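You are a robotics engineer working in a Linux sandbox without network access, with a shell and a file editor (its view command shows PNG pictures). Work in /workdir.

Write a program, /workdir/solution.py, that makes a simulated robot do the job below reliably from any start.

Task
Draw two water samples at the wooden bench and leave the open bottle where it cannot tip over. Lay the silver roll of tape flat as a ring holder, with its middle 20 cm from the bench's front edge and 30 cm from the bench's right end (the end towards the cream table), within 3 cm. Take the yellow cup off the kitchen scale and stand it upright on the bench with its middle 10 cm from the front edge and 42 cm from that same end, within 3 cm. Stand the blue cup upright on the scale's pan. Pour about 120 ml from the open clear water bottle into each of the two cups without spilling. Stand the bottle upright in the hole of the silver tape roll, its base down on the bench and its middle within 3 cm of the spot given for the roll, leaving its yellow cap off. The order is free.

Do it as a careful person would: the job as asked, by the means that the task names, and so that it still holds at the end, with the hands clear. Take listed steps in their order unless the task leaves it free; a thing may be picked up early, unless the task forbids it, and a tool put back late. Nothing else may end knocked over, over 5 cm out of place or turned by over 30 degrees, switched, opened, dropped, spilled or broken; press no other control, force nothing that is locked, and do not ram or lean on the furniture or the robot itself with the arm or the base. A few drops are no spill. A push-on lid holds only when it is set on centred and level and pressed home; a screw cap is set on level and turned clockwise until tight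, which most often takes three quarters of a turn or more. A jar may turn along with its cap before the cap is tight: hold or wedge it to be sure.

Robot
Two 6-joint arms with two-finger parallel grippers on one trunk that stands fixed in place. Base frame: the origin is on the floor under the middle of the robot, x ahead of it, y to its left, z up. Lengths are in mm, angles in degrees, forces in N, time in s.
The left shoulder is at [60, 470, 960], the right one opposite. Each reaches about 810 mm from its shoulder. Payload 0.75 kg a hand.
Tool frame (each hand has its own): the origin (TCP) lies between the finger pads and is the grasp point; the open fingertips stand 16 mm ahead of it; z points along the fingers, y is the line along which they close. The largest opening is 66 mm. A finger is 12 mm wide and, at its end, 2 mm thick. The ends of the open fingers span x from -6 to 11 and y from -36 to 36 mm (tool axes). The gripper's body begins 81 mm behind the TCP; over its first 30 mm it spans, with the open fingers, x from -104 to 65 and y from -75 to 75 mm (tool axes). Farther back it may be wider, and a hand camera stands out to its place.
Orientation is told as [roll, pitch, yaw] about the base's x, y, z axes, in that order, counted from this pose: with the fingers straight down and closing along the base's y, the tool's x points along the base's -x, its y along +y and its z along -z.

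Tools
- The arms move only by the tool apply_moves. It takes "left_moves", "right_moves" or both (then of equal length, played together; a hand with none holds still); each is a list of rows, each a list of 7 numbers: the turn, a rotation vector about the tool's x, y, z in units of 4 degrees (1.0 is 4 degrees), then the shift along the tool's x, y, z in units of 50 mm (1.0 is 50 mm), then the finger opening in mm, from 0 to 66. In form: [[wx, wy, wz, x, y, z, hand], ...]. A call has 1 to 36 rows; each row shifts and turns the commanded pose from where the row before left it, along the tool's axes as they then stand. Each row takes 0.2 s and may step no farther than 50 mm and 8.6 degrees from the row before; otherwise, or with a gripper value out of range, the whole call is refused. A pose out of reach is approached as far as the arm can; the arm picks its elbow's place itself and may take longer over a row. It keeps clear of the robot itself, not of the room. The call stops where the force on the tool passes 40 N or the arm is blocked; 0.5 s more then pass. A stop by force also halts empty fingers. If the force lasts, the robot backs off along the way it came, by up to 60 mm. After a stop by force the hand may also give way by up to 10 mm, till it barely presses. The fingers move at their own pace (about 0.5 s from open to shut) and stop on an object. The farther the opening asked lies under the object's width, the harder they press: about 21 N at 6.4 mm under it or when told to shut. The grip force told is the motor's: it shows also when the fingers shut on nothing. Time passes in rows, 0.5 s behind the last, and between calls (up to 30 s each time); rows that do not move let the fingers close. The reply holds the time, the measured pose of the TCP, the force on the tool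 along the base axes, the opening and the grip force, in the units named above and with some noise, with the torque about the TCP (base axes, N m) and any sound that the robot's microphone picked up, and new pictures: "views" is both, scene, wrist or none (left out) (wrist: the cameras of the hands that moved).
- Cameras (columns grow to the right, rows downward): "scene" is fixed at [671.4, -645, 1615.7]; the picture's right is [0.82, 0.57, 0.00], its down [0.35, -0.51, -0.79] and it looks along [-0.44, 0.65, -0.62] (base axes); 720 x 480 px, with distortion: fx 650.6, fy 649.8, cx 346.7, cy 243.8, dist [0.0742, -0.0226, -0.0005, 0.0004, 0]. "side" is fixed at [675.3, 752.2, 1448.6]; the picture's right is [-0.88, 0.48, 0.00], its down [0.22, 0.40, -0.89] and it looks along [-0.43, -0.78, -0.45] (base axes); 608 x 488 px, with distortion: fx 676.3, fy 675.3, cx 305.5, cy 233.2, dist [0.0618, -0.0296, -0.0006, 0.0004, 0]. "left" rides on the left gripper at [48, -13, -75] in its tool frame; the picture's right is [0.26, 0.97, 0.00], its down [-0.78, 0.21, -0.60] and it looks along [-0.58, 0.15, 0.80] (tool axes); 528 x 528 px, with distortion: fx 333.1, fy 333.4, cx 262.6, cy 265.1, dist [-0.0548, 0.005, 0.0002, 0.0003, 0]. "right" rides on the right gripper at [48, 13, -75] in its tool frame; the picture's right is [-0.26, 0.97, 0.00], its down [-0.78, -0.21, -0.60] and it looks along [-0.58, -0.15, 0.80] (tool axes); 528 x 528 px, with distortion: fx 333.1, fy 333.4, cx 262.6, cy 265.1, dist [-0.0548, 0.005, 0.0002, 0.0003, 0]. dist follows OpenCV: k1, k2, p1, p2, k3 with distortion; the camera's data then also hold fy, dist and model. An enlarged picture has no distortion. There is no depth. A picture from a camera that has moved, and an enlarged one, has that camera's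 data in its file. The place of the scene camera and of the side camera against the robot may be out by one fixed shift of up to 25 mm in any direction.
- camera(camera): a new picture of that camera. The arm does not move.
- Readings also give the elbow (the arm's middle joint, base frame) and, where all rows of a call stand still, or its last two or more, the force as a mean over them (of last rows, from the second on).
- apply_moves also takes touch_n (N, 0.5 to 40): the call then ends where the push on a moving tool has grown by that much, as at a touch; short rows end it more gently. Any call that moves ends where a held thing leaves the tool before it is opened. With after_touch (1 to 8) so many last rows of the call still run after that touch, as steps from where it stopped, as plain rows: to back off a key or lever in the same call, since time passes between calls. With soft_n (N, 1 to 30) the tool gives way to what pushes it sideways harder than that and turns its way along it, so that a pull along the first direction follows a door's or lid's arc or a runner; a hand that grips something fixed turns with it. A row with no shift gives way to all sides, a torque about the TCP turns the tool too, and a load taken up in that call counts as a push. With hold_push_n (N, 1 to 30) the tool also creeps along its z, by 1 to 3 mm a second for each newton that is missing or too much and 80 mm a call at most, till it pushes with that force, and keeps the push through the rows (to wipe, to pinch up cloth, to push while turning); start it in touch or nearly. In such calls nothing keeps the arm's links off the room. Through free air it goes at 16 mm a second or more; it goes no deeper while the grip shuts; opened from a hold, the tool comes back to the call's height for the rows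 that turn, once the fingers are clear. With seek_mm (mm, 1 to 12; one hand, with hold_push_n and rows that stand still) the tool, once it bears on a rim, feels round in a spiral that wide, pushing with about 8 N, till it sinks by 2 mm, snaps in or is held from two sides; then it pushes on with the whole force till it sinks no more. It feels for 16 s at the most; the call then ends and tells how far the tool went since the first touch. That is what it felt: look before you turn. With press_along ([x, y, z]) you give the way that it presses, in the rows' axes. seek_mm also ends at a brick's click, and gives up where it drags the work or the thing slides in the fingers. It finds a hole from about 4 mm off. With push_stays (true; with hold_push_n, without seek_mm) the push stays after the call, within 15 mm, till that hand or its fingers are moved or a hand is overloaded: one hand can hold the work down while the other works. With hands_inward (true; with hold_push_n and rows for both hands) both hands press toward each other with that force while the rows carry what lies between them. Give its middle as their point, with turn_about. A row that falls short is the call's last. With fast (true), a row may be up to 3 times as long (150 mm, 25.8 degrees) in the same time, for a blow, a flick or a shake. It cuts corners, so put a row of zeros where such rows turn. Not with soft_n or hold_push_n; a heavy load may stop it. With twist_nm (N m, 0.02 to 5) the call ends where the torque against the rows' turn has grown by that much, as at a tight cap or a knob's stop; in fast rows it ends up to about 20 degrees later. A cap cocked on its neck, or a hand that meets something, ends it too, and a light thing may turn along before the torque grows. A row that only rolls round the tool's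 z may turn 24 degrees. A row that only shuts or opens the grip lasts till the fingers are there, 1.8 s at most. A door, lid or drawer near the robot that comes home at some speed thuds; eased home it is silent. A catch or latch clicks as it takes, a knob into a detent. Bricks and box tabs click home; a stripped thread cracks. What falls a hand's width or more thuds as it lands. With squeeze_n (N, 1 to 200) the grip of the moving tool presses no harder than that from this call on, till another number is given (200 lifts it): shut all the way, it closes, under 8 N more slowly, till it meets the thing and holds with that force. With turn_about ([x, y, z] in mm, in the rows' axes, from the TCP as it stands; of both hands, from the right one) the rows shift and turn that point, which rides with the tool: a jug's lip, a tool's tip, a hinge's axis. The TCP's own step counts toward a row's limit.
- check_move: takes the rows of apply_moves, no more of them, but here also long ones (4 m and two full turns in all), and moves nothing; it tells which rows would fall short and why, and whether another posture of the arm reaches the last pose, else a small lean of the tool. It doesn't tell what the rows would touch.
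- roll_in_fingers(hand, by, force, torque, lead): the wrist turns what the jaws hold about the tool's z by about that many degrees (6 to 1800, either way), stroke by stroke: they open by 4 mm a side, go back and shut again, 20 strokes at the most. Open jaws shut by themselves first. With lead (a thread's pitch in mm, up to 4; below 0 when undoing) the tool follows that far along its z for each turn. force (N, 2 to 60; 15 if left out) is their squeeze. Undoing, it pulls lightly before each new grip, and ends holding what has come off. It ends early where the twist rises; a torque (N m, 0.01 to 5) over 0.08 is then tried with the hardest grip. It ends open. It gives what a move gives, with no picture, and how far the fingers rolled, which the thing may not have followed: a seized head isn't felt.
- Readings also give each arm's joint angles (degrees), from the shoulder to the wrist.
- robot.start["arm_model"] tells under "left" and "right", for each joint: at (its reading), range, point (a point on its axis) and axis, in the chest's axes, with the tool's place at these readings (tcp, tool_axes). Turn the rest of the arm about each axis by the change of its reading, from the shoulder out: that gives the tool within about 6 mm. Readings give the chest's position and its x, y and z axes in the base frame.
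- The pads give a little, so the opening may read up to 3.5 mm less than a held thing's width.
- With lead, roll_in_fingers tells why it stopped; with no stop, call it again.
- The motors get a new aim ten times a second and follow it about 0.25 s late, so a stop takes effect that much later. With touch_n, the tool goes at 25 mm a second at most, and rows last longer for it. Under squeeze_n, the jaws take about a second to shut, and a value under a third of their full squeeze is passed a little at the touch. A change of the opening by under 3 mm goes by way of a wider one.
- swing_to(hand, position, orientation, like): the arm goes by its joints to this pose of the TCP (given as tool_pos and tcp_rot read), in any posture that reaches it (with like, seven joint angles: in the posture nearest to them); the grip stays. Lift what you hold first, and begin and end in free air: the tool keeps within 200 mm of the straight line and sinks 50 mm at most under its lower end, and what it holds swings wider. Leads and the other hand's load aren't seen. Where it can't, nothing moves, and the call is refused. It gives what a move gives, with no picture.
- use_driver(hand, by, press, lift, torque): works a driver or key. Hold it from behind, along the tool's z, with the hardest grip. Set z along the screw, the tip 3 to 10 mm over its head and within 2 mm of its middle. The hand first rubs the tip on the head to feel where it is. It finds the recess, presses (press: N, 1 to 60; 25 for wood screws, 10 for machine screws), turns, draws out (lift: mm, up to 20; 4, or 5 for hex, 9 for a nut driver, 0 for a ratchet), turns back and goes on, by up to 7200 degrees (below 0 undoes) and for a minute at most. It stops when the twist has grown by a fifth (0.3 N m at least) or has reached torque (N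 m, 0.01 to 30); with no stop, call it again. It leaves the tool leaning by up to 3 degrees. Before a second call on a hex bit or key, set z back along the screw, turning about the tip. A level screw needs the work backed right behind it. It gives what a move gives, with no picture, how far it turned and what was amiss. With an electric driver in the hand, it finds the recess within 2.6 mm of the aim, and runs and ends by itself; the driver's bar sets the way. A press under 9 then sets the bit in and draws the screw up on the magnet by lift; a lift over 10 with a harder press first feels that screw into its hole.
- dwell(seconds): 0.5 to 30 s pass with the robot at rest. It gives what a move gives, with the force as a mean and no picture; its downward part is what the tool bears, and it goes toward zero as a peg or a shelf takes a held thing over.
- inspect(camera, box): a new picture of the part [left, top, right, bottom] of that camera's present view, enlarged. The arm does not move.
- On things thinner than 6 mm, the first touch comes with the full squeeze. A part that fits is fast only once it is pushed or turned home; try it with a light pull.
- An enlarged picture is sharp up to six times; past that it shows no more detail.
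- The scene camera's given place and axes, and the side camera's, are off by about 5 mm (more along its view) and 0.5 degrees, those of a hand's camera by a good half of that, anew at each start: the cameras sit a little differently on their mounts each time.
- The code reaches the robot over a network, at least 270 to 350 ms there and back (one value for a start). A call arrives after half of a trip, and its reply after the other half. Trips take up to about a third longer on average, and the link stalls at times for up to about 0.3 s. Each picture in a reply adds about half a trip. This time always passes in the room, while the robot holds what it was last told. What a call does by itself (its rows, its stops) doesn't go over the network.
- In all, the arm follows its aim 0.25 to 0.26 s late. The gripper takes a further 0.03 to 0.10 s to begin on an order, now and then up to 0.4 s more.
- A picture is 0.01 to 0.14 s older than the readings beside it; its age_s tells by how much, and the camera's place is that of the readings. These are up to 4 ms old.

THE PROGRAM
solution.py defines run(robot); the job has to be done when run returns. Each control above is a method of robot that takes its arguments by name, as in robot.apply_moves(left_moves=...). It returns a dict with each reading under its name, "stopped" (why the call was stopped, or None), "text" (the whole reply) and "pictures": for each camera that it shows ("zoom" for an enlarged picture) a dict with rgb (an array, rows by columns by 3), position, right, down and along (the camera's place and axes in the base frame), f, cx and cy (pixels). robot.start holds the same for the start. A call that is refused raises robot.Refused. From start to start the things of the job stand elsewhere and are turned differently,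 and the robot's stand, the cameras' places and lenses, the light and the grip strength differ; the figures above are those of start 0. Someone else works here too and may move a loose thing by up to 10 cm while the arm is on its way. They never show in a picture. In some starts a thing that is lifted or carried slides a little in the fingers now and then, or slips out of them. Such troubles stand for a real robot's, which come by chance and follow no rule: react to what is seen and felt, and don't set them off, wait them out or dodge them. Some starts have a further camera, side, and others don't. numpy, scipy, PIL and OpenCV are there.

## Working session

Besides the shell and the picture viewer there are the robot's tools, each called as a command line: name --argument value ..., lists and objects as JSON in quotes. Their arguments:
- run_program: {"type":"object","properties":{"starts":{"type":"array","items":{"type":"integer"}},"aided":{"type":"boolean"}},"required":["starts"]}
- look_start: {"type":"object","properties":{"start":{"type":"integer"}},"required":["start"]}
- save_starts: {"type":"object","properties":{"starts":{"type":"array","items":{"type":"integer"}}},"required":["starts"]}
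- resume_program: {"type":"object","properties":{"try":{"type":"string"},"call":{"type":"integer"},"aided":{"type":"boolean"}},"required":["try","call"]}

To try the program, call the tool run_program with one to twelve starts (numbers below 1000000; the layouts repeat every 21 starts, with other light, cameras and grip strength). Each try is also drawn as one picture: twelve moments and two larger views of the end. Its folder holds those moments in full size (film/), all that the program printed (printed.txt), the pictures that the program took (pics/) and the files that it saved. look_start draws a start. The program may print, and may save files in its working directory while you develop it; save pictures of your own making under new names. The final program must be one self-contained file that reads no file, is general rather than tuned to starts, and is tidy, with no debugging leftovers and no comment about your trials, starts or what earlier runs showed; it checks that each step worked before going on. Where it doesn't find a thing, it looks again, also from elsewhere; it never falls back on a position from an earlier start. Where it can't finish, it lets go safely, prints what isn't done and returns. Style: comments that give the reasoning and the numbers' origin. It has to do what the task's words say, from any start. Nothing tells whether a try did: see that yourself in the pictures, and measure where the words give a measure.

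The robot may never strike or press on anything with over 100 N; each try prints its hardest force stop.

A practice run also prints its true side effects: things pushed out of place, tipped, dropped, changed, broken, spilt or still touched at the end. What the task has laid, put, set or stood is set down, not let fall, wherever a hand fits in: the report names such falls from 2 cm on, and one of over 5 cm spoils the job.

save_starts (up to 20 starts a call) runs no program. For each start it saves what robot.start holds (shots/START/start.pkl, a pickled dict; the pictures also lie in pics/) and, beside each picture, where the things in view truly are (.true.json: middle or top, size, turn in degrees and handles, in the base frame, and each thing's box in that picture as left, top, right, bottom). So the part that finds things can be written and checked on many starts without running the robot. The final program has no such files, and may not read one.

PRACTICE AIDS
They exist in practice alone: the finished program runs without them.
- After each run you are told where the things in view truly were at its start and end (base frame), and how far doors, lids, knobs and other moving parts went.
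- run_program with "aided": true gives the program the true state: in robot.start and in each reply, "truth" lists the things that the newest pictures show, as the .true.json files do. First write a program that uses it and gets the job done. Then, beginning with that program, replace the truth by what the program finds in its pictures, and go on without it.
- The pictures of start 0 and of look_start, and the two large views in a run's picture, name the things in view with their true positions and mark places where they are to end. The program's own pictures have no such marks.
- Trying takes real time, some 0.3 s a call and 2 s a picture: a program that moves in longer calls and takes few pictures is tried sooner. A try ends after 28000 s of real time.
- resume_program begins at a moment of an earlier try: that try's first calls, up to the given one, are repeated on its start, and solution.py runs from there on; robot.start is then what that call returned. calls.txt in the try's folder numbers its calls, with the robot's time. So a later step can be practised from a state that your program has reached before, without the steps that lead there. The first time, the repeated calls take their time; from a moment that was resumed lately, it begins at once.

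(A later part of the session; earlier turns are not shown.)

```bash
cd /workdir/dev; cat p6_job.py
```

```text
# ---------------------------------------------------------------------------------------------
# Handling the things
# ---------------------------------------------------------------------------------------------
USUAL_HAND = {"tape": "right", "bottle": "right", "yellow": "left", "blue": "left"}
TITLE = {"tape": "roll", "bottle": "bottle", "yellow": "yellow cup", "blue": "blue cup",
         "scale": "scale", "bench": "bench's corner"}
GRAMS = {"tape": 250.0, "yellow": 45.0, "blue": 45.0, "bottle": 430.0}  # as they make an arm sag
LIFT = 16.0             # things are carried this low, so that one that slips has not far to fall
OVER_ROLL = TAPE_H + 12
THINNEST = {"tape": 9.0, "yellow": 1.0, "blue": 1.0, "bottle": 52.0}    # they read 18, 3 and 59
HOVER = 42.0            # this far above a pinch the fingertips are clear of the wall

# The roll and the cups are wider than the fingers open, so they are pinched by their wall:
# the wall's radius and height there, its lean, and the opening to go in with.
PINCH = {"tape": ((TAPE_R + TAPE_HOLE_R) / 2, TAPE_H - 14, 0.0, 48.0),
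         "yellow": (CUP_RIM_R - 1.5, CUP_H - 7, CUP_TAPER, 36.0),
         "blue": (CUP_RIM_R - 1.5, CUP_H - 7, CUP_TAPER, 36.0)}

# The bottle is held from the side near its weight's middle, high enough for the hand's camera,
# which hangs 65 mm under the fingers, to pass over the roll.
BOTTLE_GRIP_H = 102.0


def pinch_pose(name, place, side, yaw, down):
    """The tool astride a thing's wall, on the left (side 1) or the right (side -1) of it."""
    radius, height, taper, _ = PINCH[name]
    # Slanting fingers trail behind their tips; this centres them on the curved wall.
    ahead = 9 * math.cos(math.radians(down)) * level(yaw)
    return (place + side * radius * level(yaw + 90) + ahead + height * UP,
            turn(-side * taper * level(yaw)) @ aim(yaw, down))


def pinch_way(pinch):
    """The tool's poses toward a pinch: with the thing in view, over its wall, astride it."""
    over = shifted(pinch, HOVER * UP)
    return shifted(over, -50 * pinch[1][:, 2]), over, pinch


def widest(name):
    return max(radius for radius, _, _ in SOLIDS[name])


class Handler:
    """Grasps, carries and sets down the four loose things, looking before and after."""

    def __init__(self, robot):
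        self.world = World(robot.start)
        self.eyes = Eyes(robot, self.world)
        self.arms = {hand: Arm(robot, self.world, hand) for hand in HANDS}
        self.arm_for = {name: self.arms[hand] for name, hand in USUAL_HAND.items()}
        self.home = dict(self.world.read)
        self.poured = {"yellow": 0, "blue": 0}
        self.engaged = {}   # the thing that a hand's fingers are around, shut on it or not

    def place_of(self, name):
        return self.world.pose(name)[0]

    def grams(self, name):
        water = -sum(self.poured.values()) if name == "bottle" else self.poured.get(name, 0)
        return GRAMS[name] + water

    def bottle_in_roll(self):
        offset = self.place_of("bottle") - self.place_of("tape")
        return norm(offset[:2]) < TAPE_HOLE_R and offset[2] < TAPE_H

    def is_empty(self, name):
        """Whether the fingers have shut too far to have this thing between them."""
        return self.world.opening[self.arm_for[name].hand] < THINNEST[name]

    # ----- looking ---------------------------------------------------------------------------

    def sight(self, arm, name):
        """Find a standing thing afresh: from here, from further off, or anywhere on the bench."""
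        eyes, place = self.eyes, self.place_of(name)

        def look():
            return name in eyes.study(eyes.take([arm.hand], place + 60 * UP, 220), afresh=name)

        if look():
            return
        for pose in eyes.viewpoints(arm, place + [[0, 0, 230.0]], 200)[::4][:3]:
            arm.travel(pose)
            if look():
                return
        if not self.world.locate(name, eyes.take([arm.hand, *eyes.fixed])):
            raise Trouble(f"the {TITLE[name]} is not to be seen standing anywhere")

    def check_place(self, name, expected, hand):
        """A Mishap for this hand if a thing has been found away from where it was expected."""
        if norm(self.place_of(name) - expected) > 15:
            raise Mishap(hand, f"the {TITLE[name]} is not where it was")

    def approach(self, name, way):
        """Bring a hand up to a thing in stages, looking whether somebody has moved it.

        way() gives the poses toward the thing, for its place as it is known by then. The last
        two are returned: the one that the hand has reached, and the grasp.
        """
        arm = self.arm_for[name]
        for stage in range(len(way()) - 1):
            expected = self.place_of(name)
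            arm.travel(way()[stage])
            self.sight(arm, name)
            self.check_place(name, expected, arm.hand)
        if norm(arm.pose()[0] - way()[-2][0]) > 30:     # it had to look from elsewhere
            arm.travel(way()[-2])
        self.engaged[arm.hand] = name
        return way()[-2:]

    def check_hold(self, name, hands=None):
        """Measure anew how a thing sits in the fingers; a Mishap if it has left them.

        Returns whether it is sure: seen by its own hand, and where the other cameras see it.
        """
        world, hand = self.world, self.arm_for[name].hand
        pictures = self.eyes.take(hands or [hand],
                                  self.place_of(name) + SOLIDS[name][-1][2] / 2 * UP)
        own, *others = sorted(pictures, key=lambda picture: picture.camera != hand)
        seated = world.let_slide(name, own)
        seen = name in self.eyes.study(pictures) or name in world.fit([own], [name])[0]
        if not seen:
            world.loosen(name, 3 * IN_FINGERS)
            seen = (name in world.fit(pictures, [name], FAR_REACHES)[0]
                    or world.locate(name, pictures, STRAY))
        foot = self.place_of(name)
        if foot[2] - world.on_support(foot)[2] < 4 or (not seen and self.is_empty(name)):
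            world.stand(name, foot, 5)
            raise Mishap(hand, f"the {TITLE[name]} has slipped")
        return world.realign(hand, others, [name], witnesses=1) if seated else seen

    # ----- grasping --------------------------------------------------------------------------

    def plan_pinch(self, arm, name, goal, others):
        """The steepest pinch with room both here and at the goal: room, side, down and yaw."""
        def best_yaw(place, side, down):
            options = []
            for off in range(-90, 91, 15):
                pose = pinch_pose(name, place, side, arm.bearing(place) + off, down)
                room = arm.room(pinch_way(pose), touching=[name], others=others)
                options.append((min(room, 15) - abs(off) / 30, arm.bearing(place) + off))
            return best_of(options)

        plans = []
        for down, side in itertools.product((88, 75, 66, 58, 50, 42), (1, -1)):
            if plans and best_of(plans)[0] > 15 + down / 5:
                break
            (here, yaw), (there, _) = (best_yaw(place, side, down)
                                       for place in (self.place_of(name), goal))
            plans.append((min(here, there) + down / 5, min(here, there), side, down, yaw))
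        return best_of(plans)[1:]

    def choose_pinch(self, name, goal):
        """Free a hand for a pinch. If the usual one lacks room, the other makes way or does it."""
        usual, options = self.arms[USUAL_HAND[name]], []
        for arm, alone in itertools.product((usual, self.arms[usual.other]), (False, True)):
            others = [self.home[arm.other]] if alone else None
            options.append((*self.plan_pinch(arm, name, goal, others), arm, alone))
            if options[-1][0] > 8:
                break
        room, *plan, arm, alone = best_of(options)
        if room < 0:
            raise Trouble(f"there is no room to move the {TITLE[name]}")
        if alone:
            self.park(arm.other)
        self.release(arm.hand)
        self.arm_for[name] = arm
        return plan

    def straddle(self, name, goal):
        """Bring the open fingers down on either side of a thing's wall."""
        side, down, yaw = self.choose_pinch(name, goal)
        arm = self.arm_for[name]
        over, grasp = self.approach(
            name, lambda: pinch_way(pinch_pose(name, self.place_of(name), side, yaw, down)))
        arm.grip(PINCH[name][3])
        arm.settle(over, 2.5, 2)
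        arm.move(grasp, speed=40)
        arm.settle(grasp, (2.5, 1.2, 2.5), 3)

    def bottle_way(self, yaw, down):
        """The tool's poses toward the bottle: two to look from, tips just short of it, holding."""
        grasp = self.place_of("bottle") + BOTTLE_GRIP_H * UP, aim(yaw, down)
        return [shifted(grasp, up * UP - back * level(yaw))
                for back, up in ((110, 25), (72, 12), (38, 0), (0, 0))]

    def reach_round_bottle(self):
        """The fingers open only 2 mm wider than the bottle, so they are centred from close by."""
        arm, options = self.arm_for["bottle"], []
        self.release(arm.hand)
        for off, down in itertools.product(range(-40, 41, 8), (4, 12, 20)):
            yaw = arm.bearing(self.place_of("bottle")) + off
            room = arm.room(self.bottle_way(yaw, down), touching=["bottle"])
            options.append((min(room, 12) - abs(off) / 8 - down / 8, room, yaw, down))
        _, room, yaw, down = best_of(options)
        if room < 0:
            raise Trouble("there is no room to grasp the bottle")
        near, grasp = self.approach("bottle", lambda: self.bottle_way(yaw, down))
        arm.settle(near, (3, 0.5, 3), 6)
        halfway = between(near, grasp, 0.35)
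        arm.move(halfway, speed=25)
        arm.settle(halfway, (3, 0.5, 4), 4)
        arm.move(grasp, speed=20)
        arm.settle(grasp, (3, 1.5, 2), 2)

    def grasp(self, name, goal=None):
        """See to it that a thing is in its hand."""
        if name not in self.engaged.values():
            if name == "bottle":
                self.reach_round_bottle()
            else:
                self.straddle(name, goal)
            self.arm_for[name].grip(0)
        hand = self.arm_for[name].hand
        if name not in self.world.holder:
            if self.is_empty(name):
                raise Mishap(hand, f"the fingers have missed the {TITLE[name]}")
            self.world.take(name, hand)

    def release(self, hand):
        """Open the fingers and draw them off: upward from a wall, backward from the bottle."""
        arm, name = self.arms[hand], self.engaged.get(hand)
        if not name:
            return
        self.rest(name)
        arm.grip(PINCH[name][3] if name in PINCH else OPEN)
        here = arm.pose()
        if name in PINCH:
            clear = shifted(here, (self.place_of(name) - here[0]) * UP
                            + (PINCH[name][1] + HOVER) * UP)
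            away = -50 * here[1] @ SIGHT
        else:
            back = -level(heading(here[1][:, 2]))
            clear, away = shifted(here, 40 * back), 60 * back + 25 * UP
        arm.move(clear, speed=30, rest=0)
        del self.engaged[hand]
        arm.opening = OPEN
        arm.move(shifted(clear, away), speed=50)
        self.sight(arm, name)

    def park(self, hand):
        self.release(hand)
        self.arms[hand].travel(self.home[hand])

    # ----- carrying --------------------------------------------------------------------------

    def tool_for(self, name, place, yaw=None):
        """The tool's pose that has the held thing upright at a place.

        yaw is the heading of the hand; without it the hand turns as little as may be.
        """
        local, tool = self.world.local(name), self.arm_for[name].pose()[1]
        axes = tool @ local[1]
        righting = turn(unit(np.cross(axes[:, 2], UP)) * lean(axes))
        if yaw is not None:
            righting = about_z(yaw + 90 - heading((righting @ tool)[:, 1])) @ righting
        return compose((place, righting @ axes), invert(local))

    def best_yaw(self, name, place):
        """The heading that leaves the hand the most room to set a thing down and draw off."""
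        arm, options = self.arm_for[name], []
        touching = ["tape"] if norm(place - self.place_of("tape")) < TAPE_HOLE_R else []
        for off in range(-88, 89, 8):
            low = self.tool_for(name, place + 15 * UP, arm.bearing(place) + off)
            room = arm.room([shifted(low, HOVER * UP), low], touching=touching)
            options.append((min(room, 15) + arm.ease(low) / 2 - abs(off) / 12, off))
        return arm.bearing(place) + best_of(options)[1]

    def route(self, arm, end):
        """The lowest and straightest way with room for the held thing from here to a pose."""
        here, near = arm.pose(), self.world.joints[arm.hand][3]
        across = unit(np.cross(UP, end[0] - here[0]))
        options = []
        for higher, aside in itertools.product((0, 20, 50, 110), (0, 40, -40, 80, -80, 130, -130)):
            height = max(here[0][2], end[0][2]) + higher
            a, b = (shifted(pose, (height - pose[0][2]) * UP) for pose in (here, end))
            way = [a, shifted(between(a, b, 0.5), aside * across), b]
            room = arm.room(way, near, planning=False)
            options.append((min(room, 10) - higher / 25 - abs(aside) / 60, room, way + [end]))
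            if options[0][0] >= 10:
                break
        _, room, way = best_of(options)
        if room < 2:
            raise Trouble("there is no free way for what the hand holds")
        return way

    def lift(self, name):
        """Raise a held thing off its support, and see that it has come along."""
        arm, foot = self.arm_for[name], self.place_of(name)
        height = OVER_ROLL if name == "bottle" and self.bottle_in_roll() else LIFT
        rise = self.world.on_support(foot)[2] + height - foot[2]
        if rise > 4:
            self.world.load[arm.hand] = self.grams(name)
            raised = shifted(arm.pose(), rise * UP)
            arm.move(raised, speed=25)
            arm.settle(raised, 3, 2)
            self.check_hold(name)

    def carry(self, name, end, hands=None):
        """Take a held thing to a pose of the tool. end() gives it, anew after each look."""
        arm = self.arm_for[name]
        self.lift(name)
        arm.move(*self.route(arm, end()), speed=50)
        self.check_hold(name, hands)
        arm.settle(end(), 2.5, 3)

    def rest(self, name):
        """Note that a thing stands on its support again, which now bears its weight."""
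        if name in self.world.holder:
            self.world.stand(name, self.place_of(name), 3)
        arm = self.arm_for[name]
        self.world.load[arm.hand] = 0.0
        arm.extra[:] = 0    # what the arm fell short by was the support's doing

    def lower(self, name, place):
        """Set a held thing down. Pressing on where it stops early would twist it in the fingers."""
        arm = self.arm_for[name]
        arm.move(self.tool_for(name, place + 3 * UP), speed=25)
        if self.place_of(name)[2] > place[2] + 11:
            raise Mishap(arm.hand, f"the {TITLE[name]} has come down on something")
        down = self.tool_for(name, place - 2 * UP)      # 2 mm for the error in its height
        arm.move(down, speed=12)
        if arm.pose()[0][2] > down[0][2] + 1:
            arm.move(shifted(arm.pose(), (down[0] - arm.pose()[0]) * UP), speed=12)
        self.rest(name)

    def put(self, name, spot):
        """Move a thing to a spot and let go of it. Each look makes the spot's place more exact."""
        def place():
            return self.world.spot(*spot)

        self.grasp(name, place())
        yaw = self.best_yaw(name, place())
        self.carry(name, lambda: self.tool_for(name, place() + LIFT * UP, yaw))
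        self.lower(name, place())
        self.release(self.arm_for[name].hand)

    def recover(self, hand):
        """After a mishap: keep a thing that is still well held, upright; else draw the hand off."""
        arm, name = self.arms[hand], self.engaged.get(hand)
        if name in self.world.holder and self.world.load[hand]:
            arm.move((arm.pose()[0] + LIFT * UP, self.tool_for(name, np.zeros(3))[1]), speed=40)
            self.check_hold(name)
        else:
            self.release(hand)
```

```bash
cd /workdir/dev; cat p7_job.py
```

```text
# ---------------------------------------------------------------------------------------------
# The job
# ---------------------------------------------------------------------------------------------
SPOTS = {"tape": ("bench", TAPE_SPOT), "yellow": ("bench", YELLOW_SPOT),
         "blue": ("scale", PAN_MIDDLE)}
NEAR_ENOUGH = 15.0      # of the 30 mm allowed; the rest covers the error in seeing and the hole
MOST_STEPS, MOST_MISHAPS = 50, 12   # the job has twelve steps; the others are for mishaps

# Pouring is a roll of the wrist alone, which the arm does smoothly. At its end the lip is short
# of the cup's middle, so that the stream has the far half to land in, and a little above the rim.
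LIP_SHORT, LIP_ABOVE = 12.0, 21.0
FIRST_DROP, GRAMS_PER_DEGREE = 77.5, 20.0   # read off the scale while tilting the full bottle
DRY_TILT = 62.0
# Water goes on running after the display is read: these shares of the last gain are still to
# come if the bottle stays as it is, and if it is righted at once.
RUN_ON, RUN_ON_RIGHTED = 0.55, 0.15

# Places from which the hands survey the bench before anything is known: (hand, TCP, yaw). The
# fingers point down and stay above the bottle's height.
SURVEY = [("right", (290, -215, 1190), 50), ("left", (255, 190, 1190), -55),
          ("left", (340, 270, 1190), -70), ("right", (330, -330, 1190), 68),
          ("right", (360, -380, 1190), -120), ("right", (330, -440, 1190), -100),
          ("right", (290, -215, 1190), 20), ("left", (255, 190, 1190), -25),
          ("right", (340, -270, 1190), -95)]
WORKPLACE = np.array([430.0, -50.0, 960.0]), 270.0   # middle and radius of what both arms reach
WANTED = ("yellow", "scale", "blue", "tape", "bottle", "bench")


class Job(Handler):
    def __init__(self, robot):
        super().__init__(robot)
        self.empty = {}             # what the scale showed before each cup was filled
        self.surveys = 0
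        self.views = {hand: [self.eyes.first[hand]] for hand in HANDS}
        self.lookouts = []          # further poses from which the left hand could watch
        self.rim_hits = 0

    def goal(self, name):
        return self.world.spot(*SPOTS[name])

    def knows_all(self):
        return all(map(self.world.knows, WANTED))

    def seek(self, pictures, names):
        for name in names:
            if not self.world.knows(name) and (name != "scale" or self.world.knows("yellow")):
                self.world.locate(name, pictures)

    def survey(self):
        """Look from the next place for what is still unknown, learning that arm's errors."""
        if self.surveys == len(SURVEY):
            raise Trouble("could not find the " + ", the ".join(
                TITLE[name] for name in WANTED if not self.world.knows(name)))
        hand, place, yaw = SURVEY[self.surveys]
        self.surveys += 1
        self.arms[hand].swing((np.array(place, float), aim(yaw, 88)))
        pictures = self.eyes.take([hand])
        self.views[hand] += pictures
        if len(self.views[hand]) == 3:
            self.eyes.learn_mount(self.views[hand])
        self.eyes.study(pictures)
        self.seek(pictures, WANTED if yaw < -90 else WANTED[:5])

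    # ----- placing ---------------------------------------------------------------------------

    def free_spot(self, name):
        """The nearest place between the job's spots where a thing is in nobody's way."""
        world = self.world
        taken = [(self.place_of(other), widest(other)) for other in LOOSE if other != name]
        taken += [(self.goal(other), widest(other)) for other in ("tape", "yellow")]
        taken += [(world.spot("scale", (x, y)), 40) for x in (-70, 0, 70) for y in (-45, 45)]

        def rating(local):
            here = world.spot("bench", local)
            gap = min(norm(here - place) - radius - widest(name) for place, radius in taken)
            return min(gap, 45) - norm(here - self.place_of(name)) / 20

        return "bench", max(itertools.product(range(60, 300, 20), range(160, 470, 20)), key=rating)

    def bring(self, name, spot):
        """One step toward having a thing at a spot; what is in the way goes first."""
        if "bottle" in self.world.holder:
            if name == "tape":
                return self.put("bottle", self.free_spot("bottle"))
            return self.holster()
        for other in LOOSE:
            gap = min(norm((self.place_of(other) - at)[:2]) - widest(other) - widest(name)
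                      for at in (self.world.spot(*spot), self.place_of(name)))
            if other != name and gap < 4:
                return self.put(other, self.free_spot(other))
        return self.put(name, spot)

    def watch(self, points, others, distance):
        """Bring the left hand's camera to where it sees these points while the right hand works."""
        left = self.arms["left"]
        self.lookouts = self.eyes.viewpoints(left, np.array(points), distance, others + [None])[::3]
        if self.lookouts:
            left.travel(self.lookouts.pop(0))

    def holster(self):
        """Lower the bottle through the roll's hole onto the bench. The fingers stay shut."""
        right = self.arms["right"]
        self.grasp("bottle")
        hole = self.place_of("tape")
        yaw = self.best_yaw("bottle", hole)

        # The hole is 5.7 mm wider all round. After hitting the rim, it is felt for 5 mm to one
        # side; steps of 137 degrees spread the tries evenly.
        aside = 5 * level(137 * self.rim_hits) * (self.rim_hits > 0)

        def over_hole(height=OVER_ROLL):
            return self.tool_for("bottle", self.place_of("tape") + aside + height * UP, yaw)

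        rim = [hole + TAPE_H * UP + 50 * level(a) for a in range(0, 360, 45)]
        self.watch(rim + [hole + 130 * UP],
                   way_through([right.pose(), over_hole(), over_hole(0)], 60), 280)
        self.carry("bottle", over_hole, HANDS)
        if not self.is_placed("tape"):
            return
        right.settle(over_hole(), 1.2)
        inside = over_hole(TAPE_H - 18)
        right.move(inside, speed=20)
        if right.pose()[0][2] > inside[0][2] + 5:   # going freely, it ends within 3 mm
            self.rim_hits += 1
            raise Mishap("right", "the bottle has come down on the roll's rim")
        self.check_hold("bottle", HANDS)
        if not self.bottle_in_roll():
            raise Mishap("right", "the bottle has not gone into the hole")
        self.lower("bottle", self.place_of("tape") + aside)

    # ----- pouring ---------------------------------------------------------------------------

    def weigh(self):
        """The grams on the scale's display, read by the left hand's camera."""
        world = self.world
        for tries in range(1, 13):
            picture = self.eyes.zoom("left", world.spot("scale", DISPLAY_MIDDLE), 60)
            if picture:
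                world.fit([picture], ["scale"], (8, 4, 3))
                grams = read_display(picture, world.pose("left"), world.pose("scale"))
                if grams is not None:
                    return grams
            if tries % 3 == 0 and self.lookouts:
                self.arms["left"].travel(self.lookouts.pop(0))
                self.eyes.study(self.eyes.take(["left"]))
        raise Trouble("the scale's display can't be read")

    def lip(self, tool):
        """The lowest point of the tilted bottle's mouth, at this pose of the tool."""
        foot, axes = compose(tool, self.world.local("bottle"))
        return foot + BOTTLE_H * axes[:, 2] - LIP_R * UP

    def brim(self):
        """The tilt at which the water that is left stands at the lip."""
        return FIRST_DROP + sum(self.poured.values()) / GRAMS_PER_DEGREE

    def last_tilt(self, cup):
        """The tilt at which a cup will have got its sample."""
        return self.brim() + (SAMPLE - self.poured[cup]) / GRAMS_PER_DEGREE

    def pouring_pose(self, cup, yaw, tilt):
        """The tool's pose with the bottle tilted by a roll toward the left of yaw."""
        upright = aim(yaw, 4, -heading(-self.world.local("bottle")[1][:, 2]))
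        last = upright @ about_z(-self.last_tilt(cup))
        lip = self.place_of(cup) + (CUP_H + LIP_ABOVE) * UP - LIP_SHORT * level(yaw + 90)
        return lip - self.lip((np.zeros(3), last)), upright @ about_z(-tilt)

    def pouring_way(self, cup, yaw):
        return [self.pouring_pose(cup, yaw, tilt)
                for tilt in np.linspace(0, self.last_tilt(cup) + 2, 9)]

    def plan_pour(self, cup):
        """The heading of the hand that gives the most room and the easiest posture."""
        right, options = self.arms["right"], []
        bearing = right.bearing(self.place_of(cup))
        for yaw in bearing + np.arange(-40, 31, 4):
            way = self.pouring_way(cup, yaw)
            room = right.room(way, others=[self.home["left"]])
            options.append((min(room, 14) + right.ease(way[0]), room, yaw))
        _, room, yaw = best_of(options)
        if room < 3:
            raise Trouble(f"there is no room to pour into the {TITLE[cup]}")
        return yaw

    def pour(self, cup):
        """Fill a cup on the scale, tilting in small steps until the display shows the sample."""
        right, world = self.arms["right"], self.world
        if norm(self.place_of(cup) - self.goal("blue")) > 45:     # not wholly on the pan
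            self.bring(cup, SPOTS["blue"])
            return
        self.grasp("bottle")
        yaw, planned = self.plan_pour(cup), self.place_of(cup)

        def over_cup(tilt):
            self.check_place(cup, planned, "right")
            return self.pouring_pose(cup, yaw, tilt)

        def tilt():
            return lean(world.pose("bottle")[1])

        def check_aim():
            if not self.check_hold("bottle", HANDS):
                raise Mishap("right", "it is not clear where the bottle's mouth is")

        def gain():
            before, self.poured[cup] = self.poured[cup], self.weigh() - self.empty[cup]
            return self.poured[cup] - before

        display = [world.spot("scale", np.add(DISPLAY_MIDDLE, np.multiply(DISPLAY_HALF, corner)))
                   + UP for corner in itertools.product((-1, 1), repeat=2)]
        self.watch(display + [planned + (CUP_H + 25) * UP] * 2,
                   self.pouring_way(cup, yaw)[::2], 230)
        self.sight(self.arms["left"], cup)
        self.check_place(cup, planned, "right")
        if cup not in self.empty:
            self.empty[cup] = self.weigh()
        self.carry("bottle", lambda: over_cup(0), HANDS)
        right.move(over_cup(DRY_TILT))
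        check_aim()
        right.settle(over_cup(DRY_TILT), 3)
        right.roll(tilt() - self.brim() + 2, 7.5)
        while True:
            seen, missed = world.fit(self.eyes.take(HANDS), ["bottle", cup], (5, 3))
            if missed or "bottle" not in seen:
                check_aim()
            # The bottle may slide in the fingers; that the arm rises as it empties is harmless.
            off = over_cup(tilt())[0] - right.pose()[0]
            gained = gain()
            missing = SAMPLE - self.poured[cup]
            if missing - RUN_ON_RIGHTED * gained < 4:
                break
            if tilt() > self.brim() + 8:
                raise Trouble("no water arrives on the scale")
            if norm(off[:2]) > 8 or not -20 < off[2] < 8:
                right.move(shifted(right.pose(), off), speed=20)
            right.roll(-np.clip(0.8 * (missing - RUN_ON * gained) / GRAMS_PER_DEGREE, 0, 3), 3)
        right.roll(tilt(), 18)
        gain()
        print(f"The {TITLE[cup]} holds {self.poured[cup]} ml.")

    # ----- the whole -------------------------------------------------------------------------

    def is_placed(self, name):
        if name in self.world.holder or not self.knows_all():
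            return False
        if name == "bottle":
            return self.is_placed("tape") and self.bottle_in_roll()
        return norm(self.place_of(name) - self.goal(name)) < NEAR_ENOUGH

    def withdraw(self):
        """Take the hands away from the things."""
        for hand in HANDS:
            self.park(hand)
        self.look_over()

    def look_over(self):
        """See with the fixed cameras whether everything is still where it was left."""
        if self.world.knows("bench"):
            self.eyes.study(self.eyes.take([], self.world.spot("bench", (170, 420)), 280))

    def undone(self):
        """What is left to do, in order: (words, a step toward it)."""
        def placing(name, words):
            return self.is_placed(name), words, lambda: self.bring(name, SPOTS[name])

        def filling(cup):
            full = self.poured[cup] > 0.9 * SAMPLE
            return full, f"fill the {TITLE[cup]}", lambda: self.pour(cup)

        clear = all(norm(self.arms[hand].pose()[0] - self.home[hand][0]) < 40 for hand in HANDS)
        items = [(self.surveys >= 5 and self.knows_all(), "find the things", self.survey),
                 placing("tape", "lay the roll at its spot"), filling("yellow"),
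                 placing("yellow", "stand the yellow cup at its spot"),
                 placing("blue", "stand the blue cup on the scale"), filling("blue"),
                 (self.is_placed("bottle"), "stand the bottle in the roll", self.holster),
                 (clear, "take the hands clear", self.withdraw)]
        return [(words, step) for done, words, step in items if not done]

    def work(self):
        self.seek(self.eyes.take([], *WORKPLACE), WANTED[:5])
        upset, mishaps = None, 0
        for _ in range(MOST_STEPS):
            if not self.undone():
                return
            try:
                if upset:
                    self.recover(upset)
                    upset = None
                else:
                    self.undone()[0][1]()
            except Mishap as mishap:
                upset, mishaps = mishap.hand, mishaps + 1
                if mishaps > MOST_MISHAPS:
                    break
                print(f"Going back a step: {mishap}.")
        raise Trouble("there were too many mishaps")

    def give_up(self):
        """Set down what the hands hold, and take them away. What can't be set down is kept."""
        def bears(name):
            return self.world.load[self.arm_for[name].hand] > 0

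        for name in filter(bears, list(self.world.holder)):
            attempt(self.recover, self.arm_for[name].hand)
            if name == "bottle" and self.is_placed("tape"):
                attempt(self.holster)
            if bears(name):
                attempt(self.put, name, self.free_spot(name))
            if bears(name):
                attempt(self.lower, name, self.world.on_support(self.place_of(name)))
        for hand, arm in self.arms.items():
            if self.world.load[hand]:
                print(f"The {hand} hand still holds the {TITLE[self.engaged[hand]]}.")
            elif attempt(self.release, hand) or hand not in self.engaged:
                attempt(arm.travel, self.home[hand])
        self.look_over()


def attempt(step, *arguments):
    """Whether a step went through; if not, the reason is printed."""
    try:
        step(*arguments)
        return True
    except (Mishap, Trouble) as reason:
        print(f"Stopped: {reason}.")
        return False


def run(robot):
    job = Job(robot)
    if not attempt(job.work):
        job.give_up()
    left = [words for words, _ in job.undone()]
    print("Not done: " + "; ".join(left) + "." if left else "The job is done.")
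```

```bash
cd /workdir/dev; cat p1_geom.py p5_eyes.py
```

```text
"""Draw two water samples and stand the open bottle in the tape roll.

The right hand moves the tape roll and handles the bottle; the left hand moves the cups and
watches the pouring. Each cup is filled while it stands on the kitchen scale, so that the
display tells how much went in. All places come from outlines fitted to the pictures; the same
fit calibrates the cameras and the arms' joints as the work goes on.

Units: mm, degrees, grams, seconds. A pose is a pair (position, matrix of axes as columns).
"""
import contextlib
import copy
import functools
import itertools
import math

import cv2
import numpy as np
from scipy.linalg import block_diag
from scipy.spatial.transform import Rotation

# ---------------------------------------------------------------------------------------------
# The job, from the task's words. Spots are (from the front edge, from the right end).
# ---------------------------------------------------------------------------------------------
TAPE_SPOT = (200.0, 300.0)
YELLOW_SPOT = (100.0, 420.0)
SAMPLE = 120.0

# ---------------------------------------------------------------------------------------------
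# Sizes of the things, measured in pictures. Heights count from a thing's own foot.
# ---------------------------------------------------------------------------------------------
BENCH_Z = 900.0
CUP_FOOT_R, CUP_RIM_R, CUP_INNER_R, CUP_H = 28.4, 36.2, 34.5, 99.5
CUP_TAPER = math.degrees(math.atan2(CUP_RIM_R - CUP_FOOT_R, CUP_H))
TAPE_R, TAPE_HOLE_R, TAPE_H = 57.4, 38.0, 48.3
TAPE_CORE_R = 40.7                      # where the silver meets the brown cardboard core
BOTTLE_R, BOTTLE_H = 32.3, 213.0
LABEL_FOOT, LABEL_TOP = 62.9, 111.6     # the label's green band and its thin green line
RING_R, RING_H = 14.0, 199.0            # the yellow ring that the cap left on the neck
LIP_R = 11.0
SCALE_HALF, SCALE_H = (110.0, 85.0), 18.0
PAN_MIDDLE = (18.0, 0.0)                # these three in the scale's axes, from its middle
DISPLAY_MIDDLE, DISPLAY_HALF = (-86.4, 0.0), (12.1, 30.0)
TARE_MIDDLE, TARE_R = (-86.4, -55.0), 9.3

# What each thing fills, as stacked cylinders (radius, bottom, top).
SOLIDS = {
    "tape": [(TAPE_R, 0, TAPE_H)],
    "yellow": [(32.5, 0, 50), (CUP_RIM_R, 50, CUP_H)],
    "blue": [(32.5, 0, 50), (CUP_RIM_R, 50, CUP_H)],
    "bottle": [(BOTTLE_R, 0, 152), (27, 152, 168), (22, 168, 182), (17, 182, BOTTLE_H)],
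}
LOOSE = tuple(SOLIDS)

# Balls (x, y, z, radius in the tool's axes) that cover the gripper as described and as seen in
# the fixed cameras. A finger's y counts from its pad, the hand camera's toward its own side.
OPEN = 66.0
FINGER_BALLS = np.array([(3, 1, 13, 5), (2, 5, 0, 9), (0, 10, -20, 15), (-3, 15, -42, 20),
                         (-3, 17, -62, 22.0)])
BODY_BALLS = np.array([(0, -52, -88, 28), (0, 0, -88, 30), (0, 52, -88, 28), (-48, 0, -110, 30),
                       (-78, 0, -110, 30), (0, 0, -125, 38), (0, 0, -165, 38.0)])
HAND_CAMERA_R, LINK_R = 20.0, 38.0

# ---------------------------------------------------------------------------------------------
# Geometry
# ---------------------------------------------------------------------------------------------
UP = np.array([0.0, 0.0, 1.0])
FINGERS_DOWN = np.diag([-1.0, 1.0, -1.0])   # the tool's axes at roll = pitch = yaw = 0


class Mishap(Exception):
    """A hand lost a thing, missed it or was stopped: the step is worth another try."""

    def __init__(self, hand, words):
        super().__init__(words)
        self.hand = hand


class Trouble(Exception):
    """A step can't be done."""


def best_of(options):
    """The (rating, ...) tuple with the highest rating."""
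    return max(options, key=lambda option: option[0])


def norm(v):
    return np.linalg.norm(v, axis=-1)


def unit(v):
    return v / np.maximum(norm(v), 1e-9)[..., None]


def ramp(x, low, high):
    """0 at low, 1 at high, linear between."""
    return np.clip((x - low) / (high - low), 0, 1)


def wrap(angle):
    return (angle + 180) % 360 - 180


def turn(vector):
    """The rotation matrix of a rotation vector in degrees."""
    return cv2.Rodrigues(np.radians(np.asarray(vector, float)))[0]


def turn_between(before, after):
    """The rotation vector, in base axes, that takes one set of axes to another."""
    return Rotation.from_matrix(after @ before.T).as_rotvec(degrees=True)


def about_y(angle):
    c, s = math.cos(math.radians(angle)), math.sin(math.radians(angle))
    return np.array([[c, 0, s], [0, 1, 0], [-s, 0, c]])


def about_z(angle):
    c, s = math.cos(math.radians(angle)), math.sin(math.radians(angle))
    return np.array([[c, -s, 0], [s, c, 0], [0, 0, 1]])


def heading(v):
    return math.degrees(math.atan2(v[1], v[0]))


def level(angle):
    """The horizontal unit vector of a heading."""
    return about_z(angle)[:, 0]


def lean(axes):
    """How far a thing's axis is from upright."""
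    return math.degrees(math.acos(np.clip(axes[2, 2], -1, 1)))


def aim(yaw, down, roll=0.0):
    """Tool axes with the fingers pointing along yaw, so many degrees below the horizon."""
    return about_z(yaw) @ about_y(90 + down) @ about_z(roll)


def compose(a, b):
    return a[0] + a[1] @ b[0], a[1] @ b[1]


def invert(a):
    return -a[1].T @ a[0], a[1].T


def nudge(pose, twist):
    """A pose shifted by twist[:3] and turned about its own origin by twist[3:]."""
    return pose[0] + twist[:3], turn(twist[3:]) @ pose[1]


def shifted(pose, by):
    return pose[0] + by, pose[1]


def between(a, b, share):
    return a[0] + (b[0] - a[0]) * share, turn(turn_between(a[1], b[1]) * share) @ a[1]


class Linkage:
    """One arm's kinematics: waist, shoulder, elbow and a three-joint wrist."""

    JOINTS = [0, 1, 3, 4, 5, 6]     # the readings list seven angles; the third never moves

    def __init__(self, start, hand):
        model = start["arm_model"][hand]
        point, at = np.array(model["point"]), np.array(model["at"])
        upper = point[3] - point[1]
        self.shoulder = point[1] + np.array(start["chest position"])
        self.upper, self.fore = norm(upper), norm(point[5] - point[3])
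        self.hand = norm(np.array(model["tcp"]) - point[5])
        outward = np.cross(model["axis"][1], UP)
        self.crank = math.degrees(math.atan2(upper @ outward, upper[2])) - at[1]
        mirror = math.copysign(1, model["axis"][0][2])
        self.sign = np.array([mirror, 1, 1, mirror, 1, mirror])
        self.limits = np.array(model["range"])[self.JOINTS]

    def forward(self, joints):
        """The tool's pose, and a point and the axis of each joint."""
        q = joints * self.sign
        waist = about_z(q[0])
        elbow = self.shoulder + waist @ about_y(q[1] + self.crank)[:, 2] * self.upper
        fore = waist @ about_y(q[1] + q[2]) @ about_z(q[3])
        wrist = elbow + fore[:, 2] * self.fore
        tool = fore @ about_y(q[4]) @ about_z(q[5])
        points = np.array([self.shoulder, self.shoulder, elbow, wrist, wrist, wrist])
        axes = np.array([UP, waist[:, 1], waist[:, 1], fore[:, 2], fore[:, 1], tool[:, 2]])
        return (wrist + tool[:, 2] * self.hand, tool), points, axes * self.sign[:, None]

    def torque(self, joints, load, own_weight=True):
        """The torque on each joint, in N m, from a load at the TCP and from the arm's links."""
        (place, tool), points, axes = self.forward(joints)
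        masses = [(load, place, 6)]     # grams, where, and how many joints bear it
        if own_weight:
            masses += [(800, points[2], 2), (700, points[3], 3), (800, place - 110 * tool[:, 2], 6)]
        return sum((np.cross(at - points, -9.81e-6 * grams * UP) * axes).sum(1)
                   * (np.arange(6) < count) for grams, at, count in masses)

    def inverse(self, pose, near):
        """Joint angles for a pose, elbow up and forearm rolled near this; None if out of reach."""
        wrist = pose[0] - pose[1][:, 2] * self.hand - self.shoulder
        a, b, c = self.upper, self.fore, norm(wrist)
        if not 0.3 * a < c < a + b:
            return None
        waist = heading(wrist)
        rise = math.degrees(math.atan2(math.hypot(wrist[0], wrist[1]), wrist[2])
                            - math.acos((a * a + c * c - b * b) / (2 * a * c)))
        bend = 180 - math.degrees(math.acos((a * a + b * b - c * c) / (2 * a * b)))
        rest = (about_z(waist) @ about_y(rise + bend)).T @ pose[1]
        roll = heading(rest[:, 2])
        if abs(wrap(roll - near * self.sign[3])) > 90:
            roll = wrap(roll + 180)
        rest = about_z(-roll) @ rest
        pitch = math.degrees(math.atan2(rest[0, 2], rest[2, 2]))
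        spin = math.degrees(math.atan2(rest[1, 0], rest[1, 1]))
        return self.sign * [waist, rise - self.crank, bend + self.crank, roll, pitch, spin]


# ---------------------------------------------------------------------------------------------
# Looking
# ---------------------------------------------------------------------------------------------
STRAY = 130.0           # others move things by up to 100 mm
SIGHT = about_y(-19)[:, 2]  # in the tool's axes, the line of sight that the fingers hide least


class Eyes:
    """Takes pictures and keeps the World up to date with them."""

    def __init__(self, robot, world):
        self.robot, self.world = robot, world
        self.first = {camera: world.picture(camera, data)
                      for camera, data in robot.start["pictures"].items()}
        self.fixed = [camera for camera in self.first if camera not in HANDS]

    def snap(self, camera):
        return self.world.picture(camera, self.robot.camera(camera=camera)["pictures"][camera])

    def zoom(self, camera, point, radius):
        """An enlarged picture of what lies within radius of a point; None if it is out of view."""
        eye, whole = self.world.pose(camera), self.first[camera]
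        middle = whole.project(eye, point)
        half = radius * whole.focal[0] / norm(point - eye[0])
        box = np.clip([middle - half, middle + half], 0, whole.size).astype(int)
        if (box[1] - box[0] < 0.7 * half).any() or (point - eye[0]) @ eye[1][:, 2] < 0:
            return None
        reply = self.robot.inspect(camera=camera, box=box.ravel().tolist())
        return self.world.picture(camera, reply["pictures"]["zoom"])

    def take(self, cameras, point=None, radius=190):
        """Pictures from these cameras and, if a point is given, of it from the fixed ones."""
        zooms = [self.zoom(camera, point, radius) for camera in self.fixed if point is not None]
        return [self.snap(camera) for camera in cameras] + list(filter(None, zooms))

    def learn_mount(self, pictures):
        """See from where a hand's own fingers are in its pictures how its camera is mounted.

        Taking each pixel at its lightest removes dark things behind them that have like edges.
        """
        merged = copy.copy(pictures[0])
        merged.rgb = np.max([picture.rgb for picture in pictures], 0)
        self.world.fit([merged], ["fingers"])

    def study(self, pictures, afresh=None):
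        """Fit all things, and seek those that have gone. Returns the names of the things seen.

        The thing named afresh is sought without trusting that it has stayed in its place.
        """
        world = self.world
        standing = [name for name in world.poses() if name not in world.holder]
        for picture in pictures:
            if picture.camera in HANDS:
                world.realign(picture.camera, [picture], standing, witnesses=2)
        seen, missed = world.fit(pictures, [name for name in world.poses() if name != afresh])
        for name in missed + [afresh]:
            if name in LOOSE + ("scale",) and name not in world.holder:
                if world.locate(name, pictures, STRAY):
                    seen.append(name)
        return seen

    def viewpoint(self, hand, point, distance, yaw, down):
        """The tool's pose from which its camera has a point in plain view at this distance."""
        axes = aim(yaw, down)
        return point - axes @ (distance * SIGHT + self.world.local(hand)[0]), axes

    def viewpoints(self, arm, points, distance, others=None):
        """Poses for watching these points, the best first: roomy, steep, with nothing between."""
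        world, middle, rated = self.world, np.mean(points, 0), []
        poses = world.poses()
        arms = [world.balls(arm.other, beside) for beside in others or [None]]
        for farther, off, down in itertools.product((0, 50, 110), (0, -20, 20, -40, 40),
                                                    (85, 70, 55, 40)):
            pose = self.viewpoint(arm.hand, middle, distance + farther, arm.bearing(middle) + off,
                                  down)
            eye = compose(pose, world.local(arm.hand))[0]
            shown = world.unhidden(None, eye, points, poses)
            for middles, radii in arms:
                shown &= ~behind_balls(eye, points, middles, radii)
            room = arm.room([pose], others=others)
            if room > 10:
                rated.append((room + 60 * shown.mean() + (down - abs(off) - farther) / 10, pose))
        return [pose for _, pose in sorted(rated, key=lambda option: -option[0])]
```

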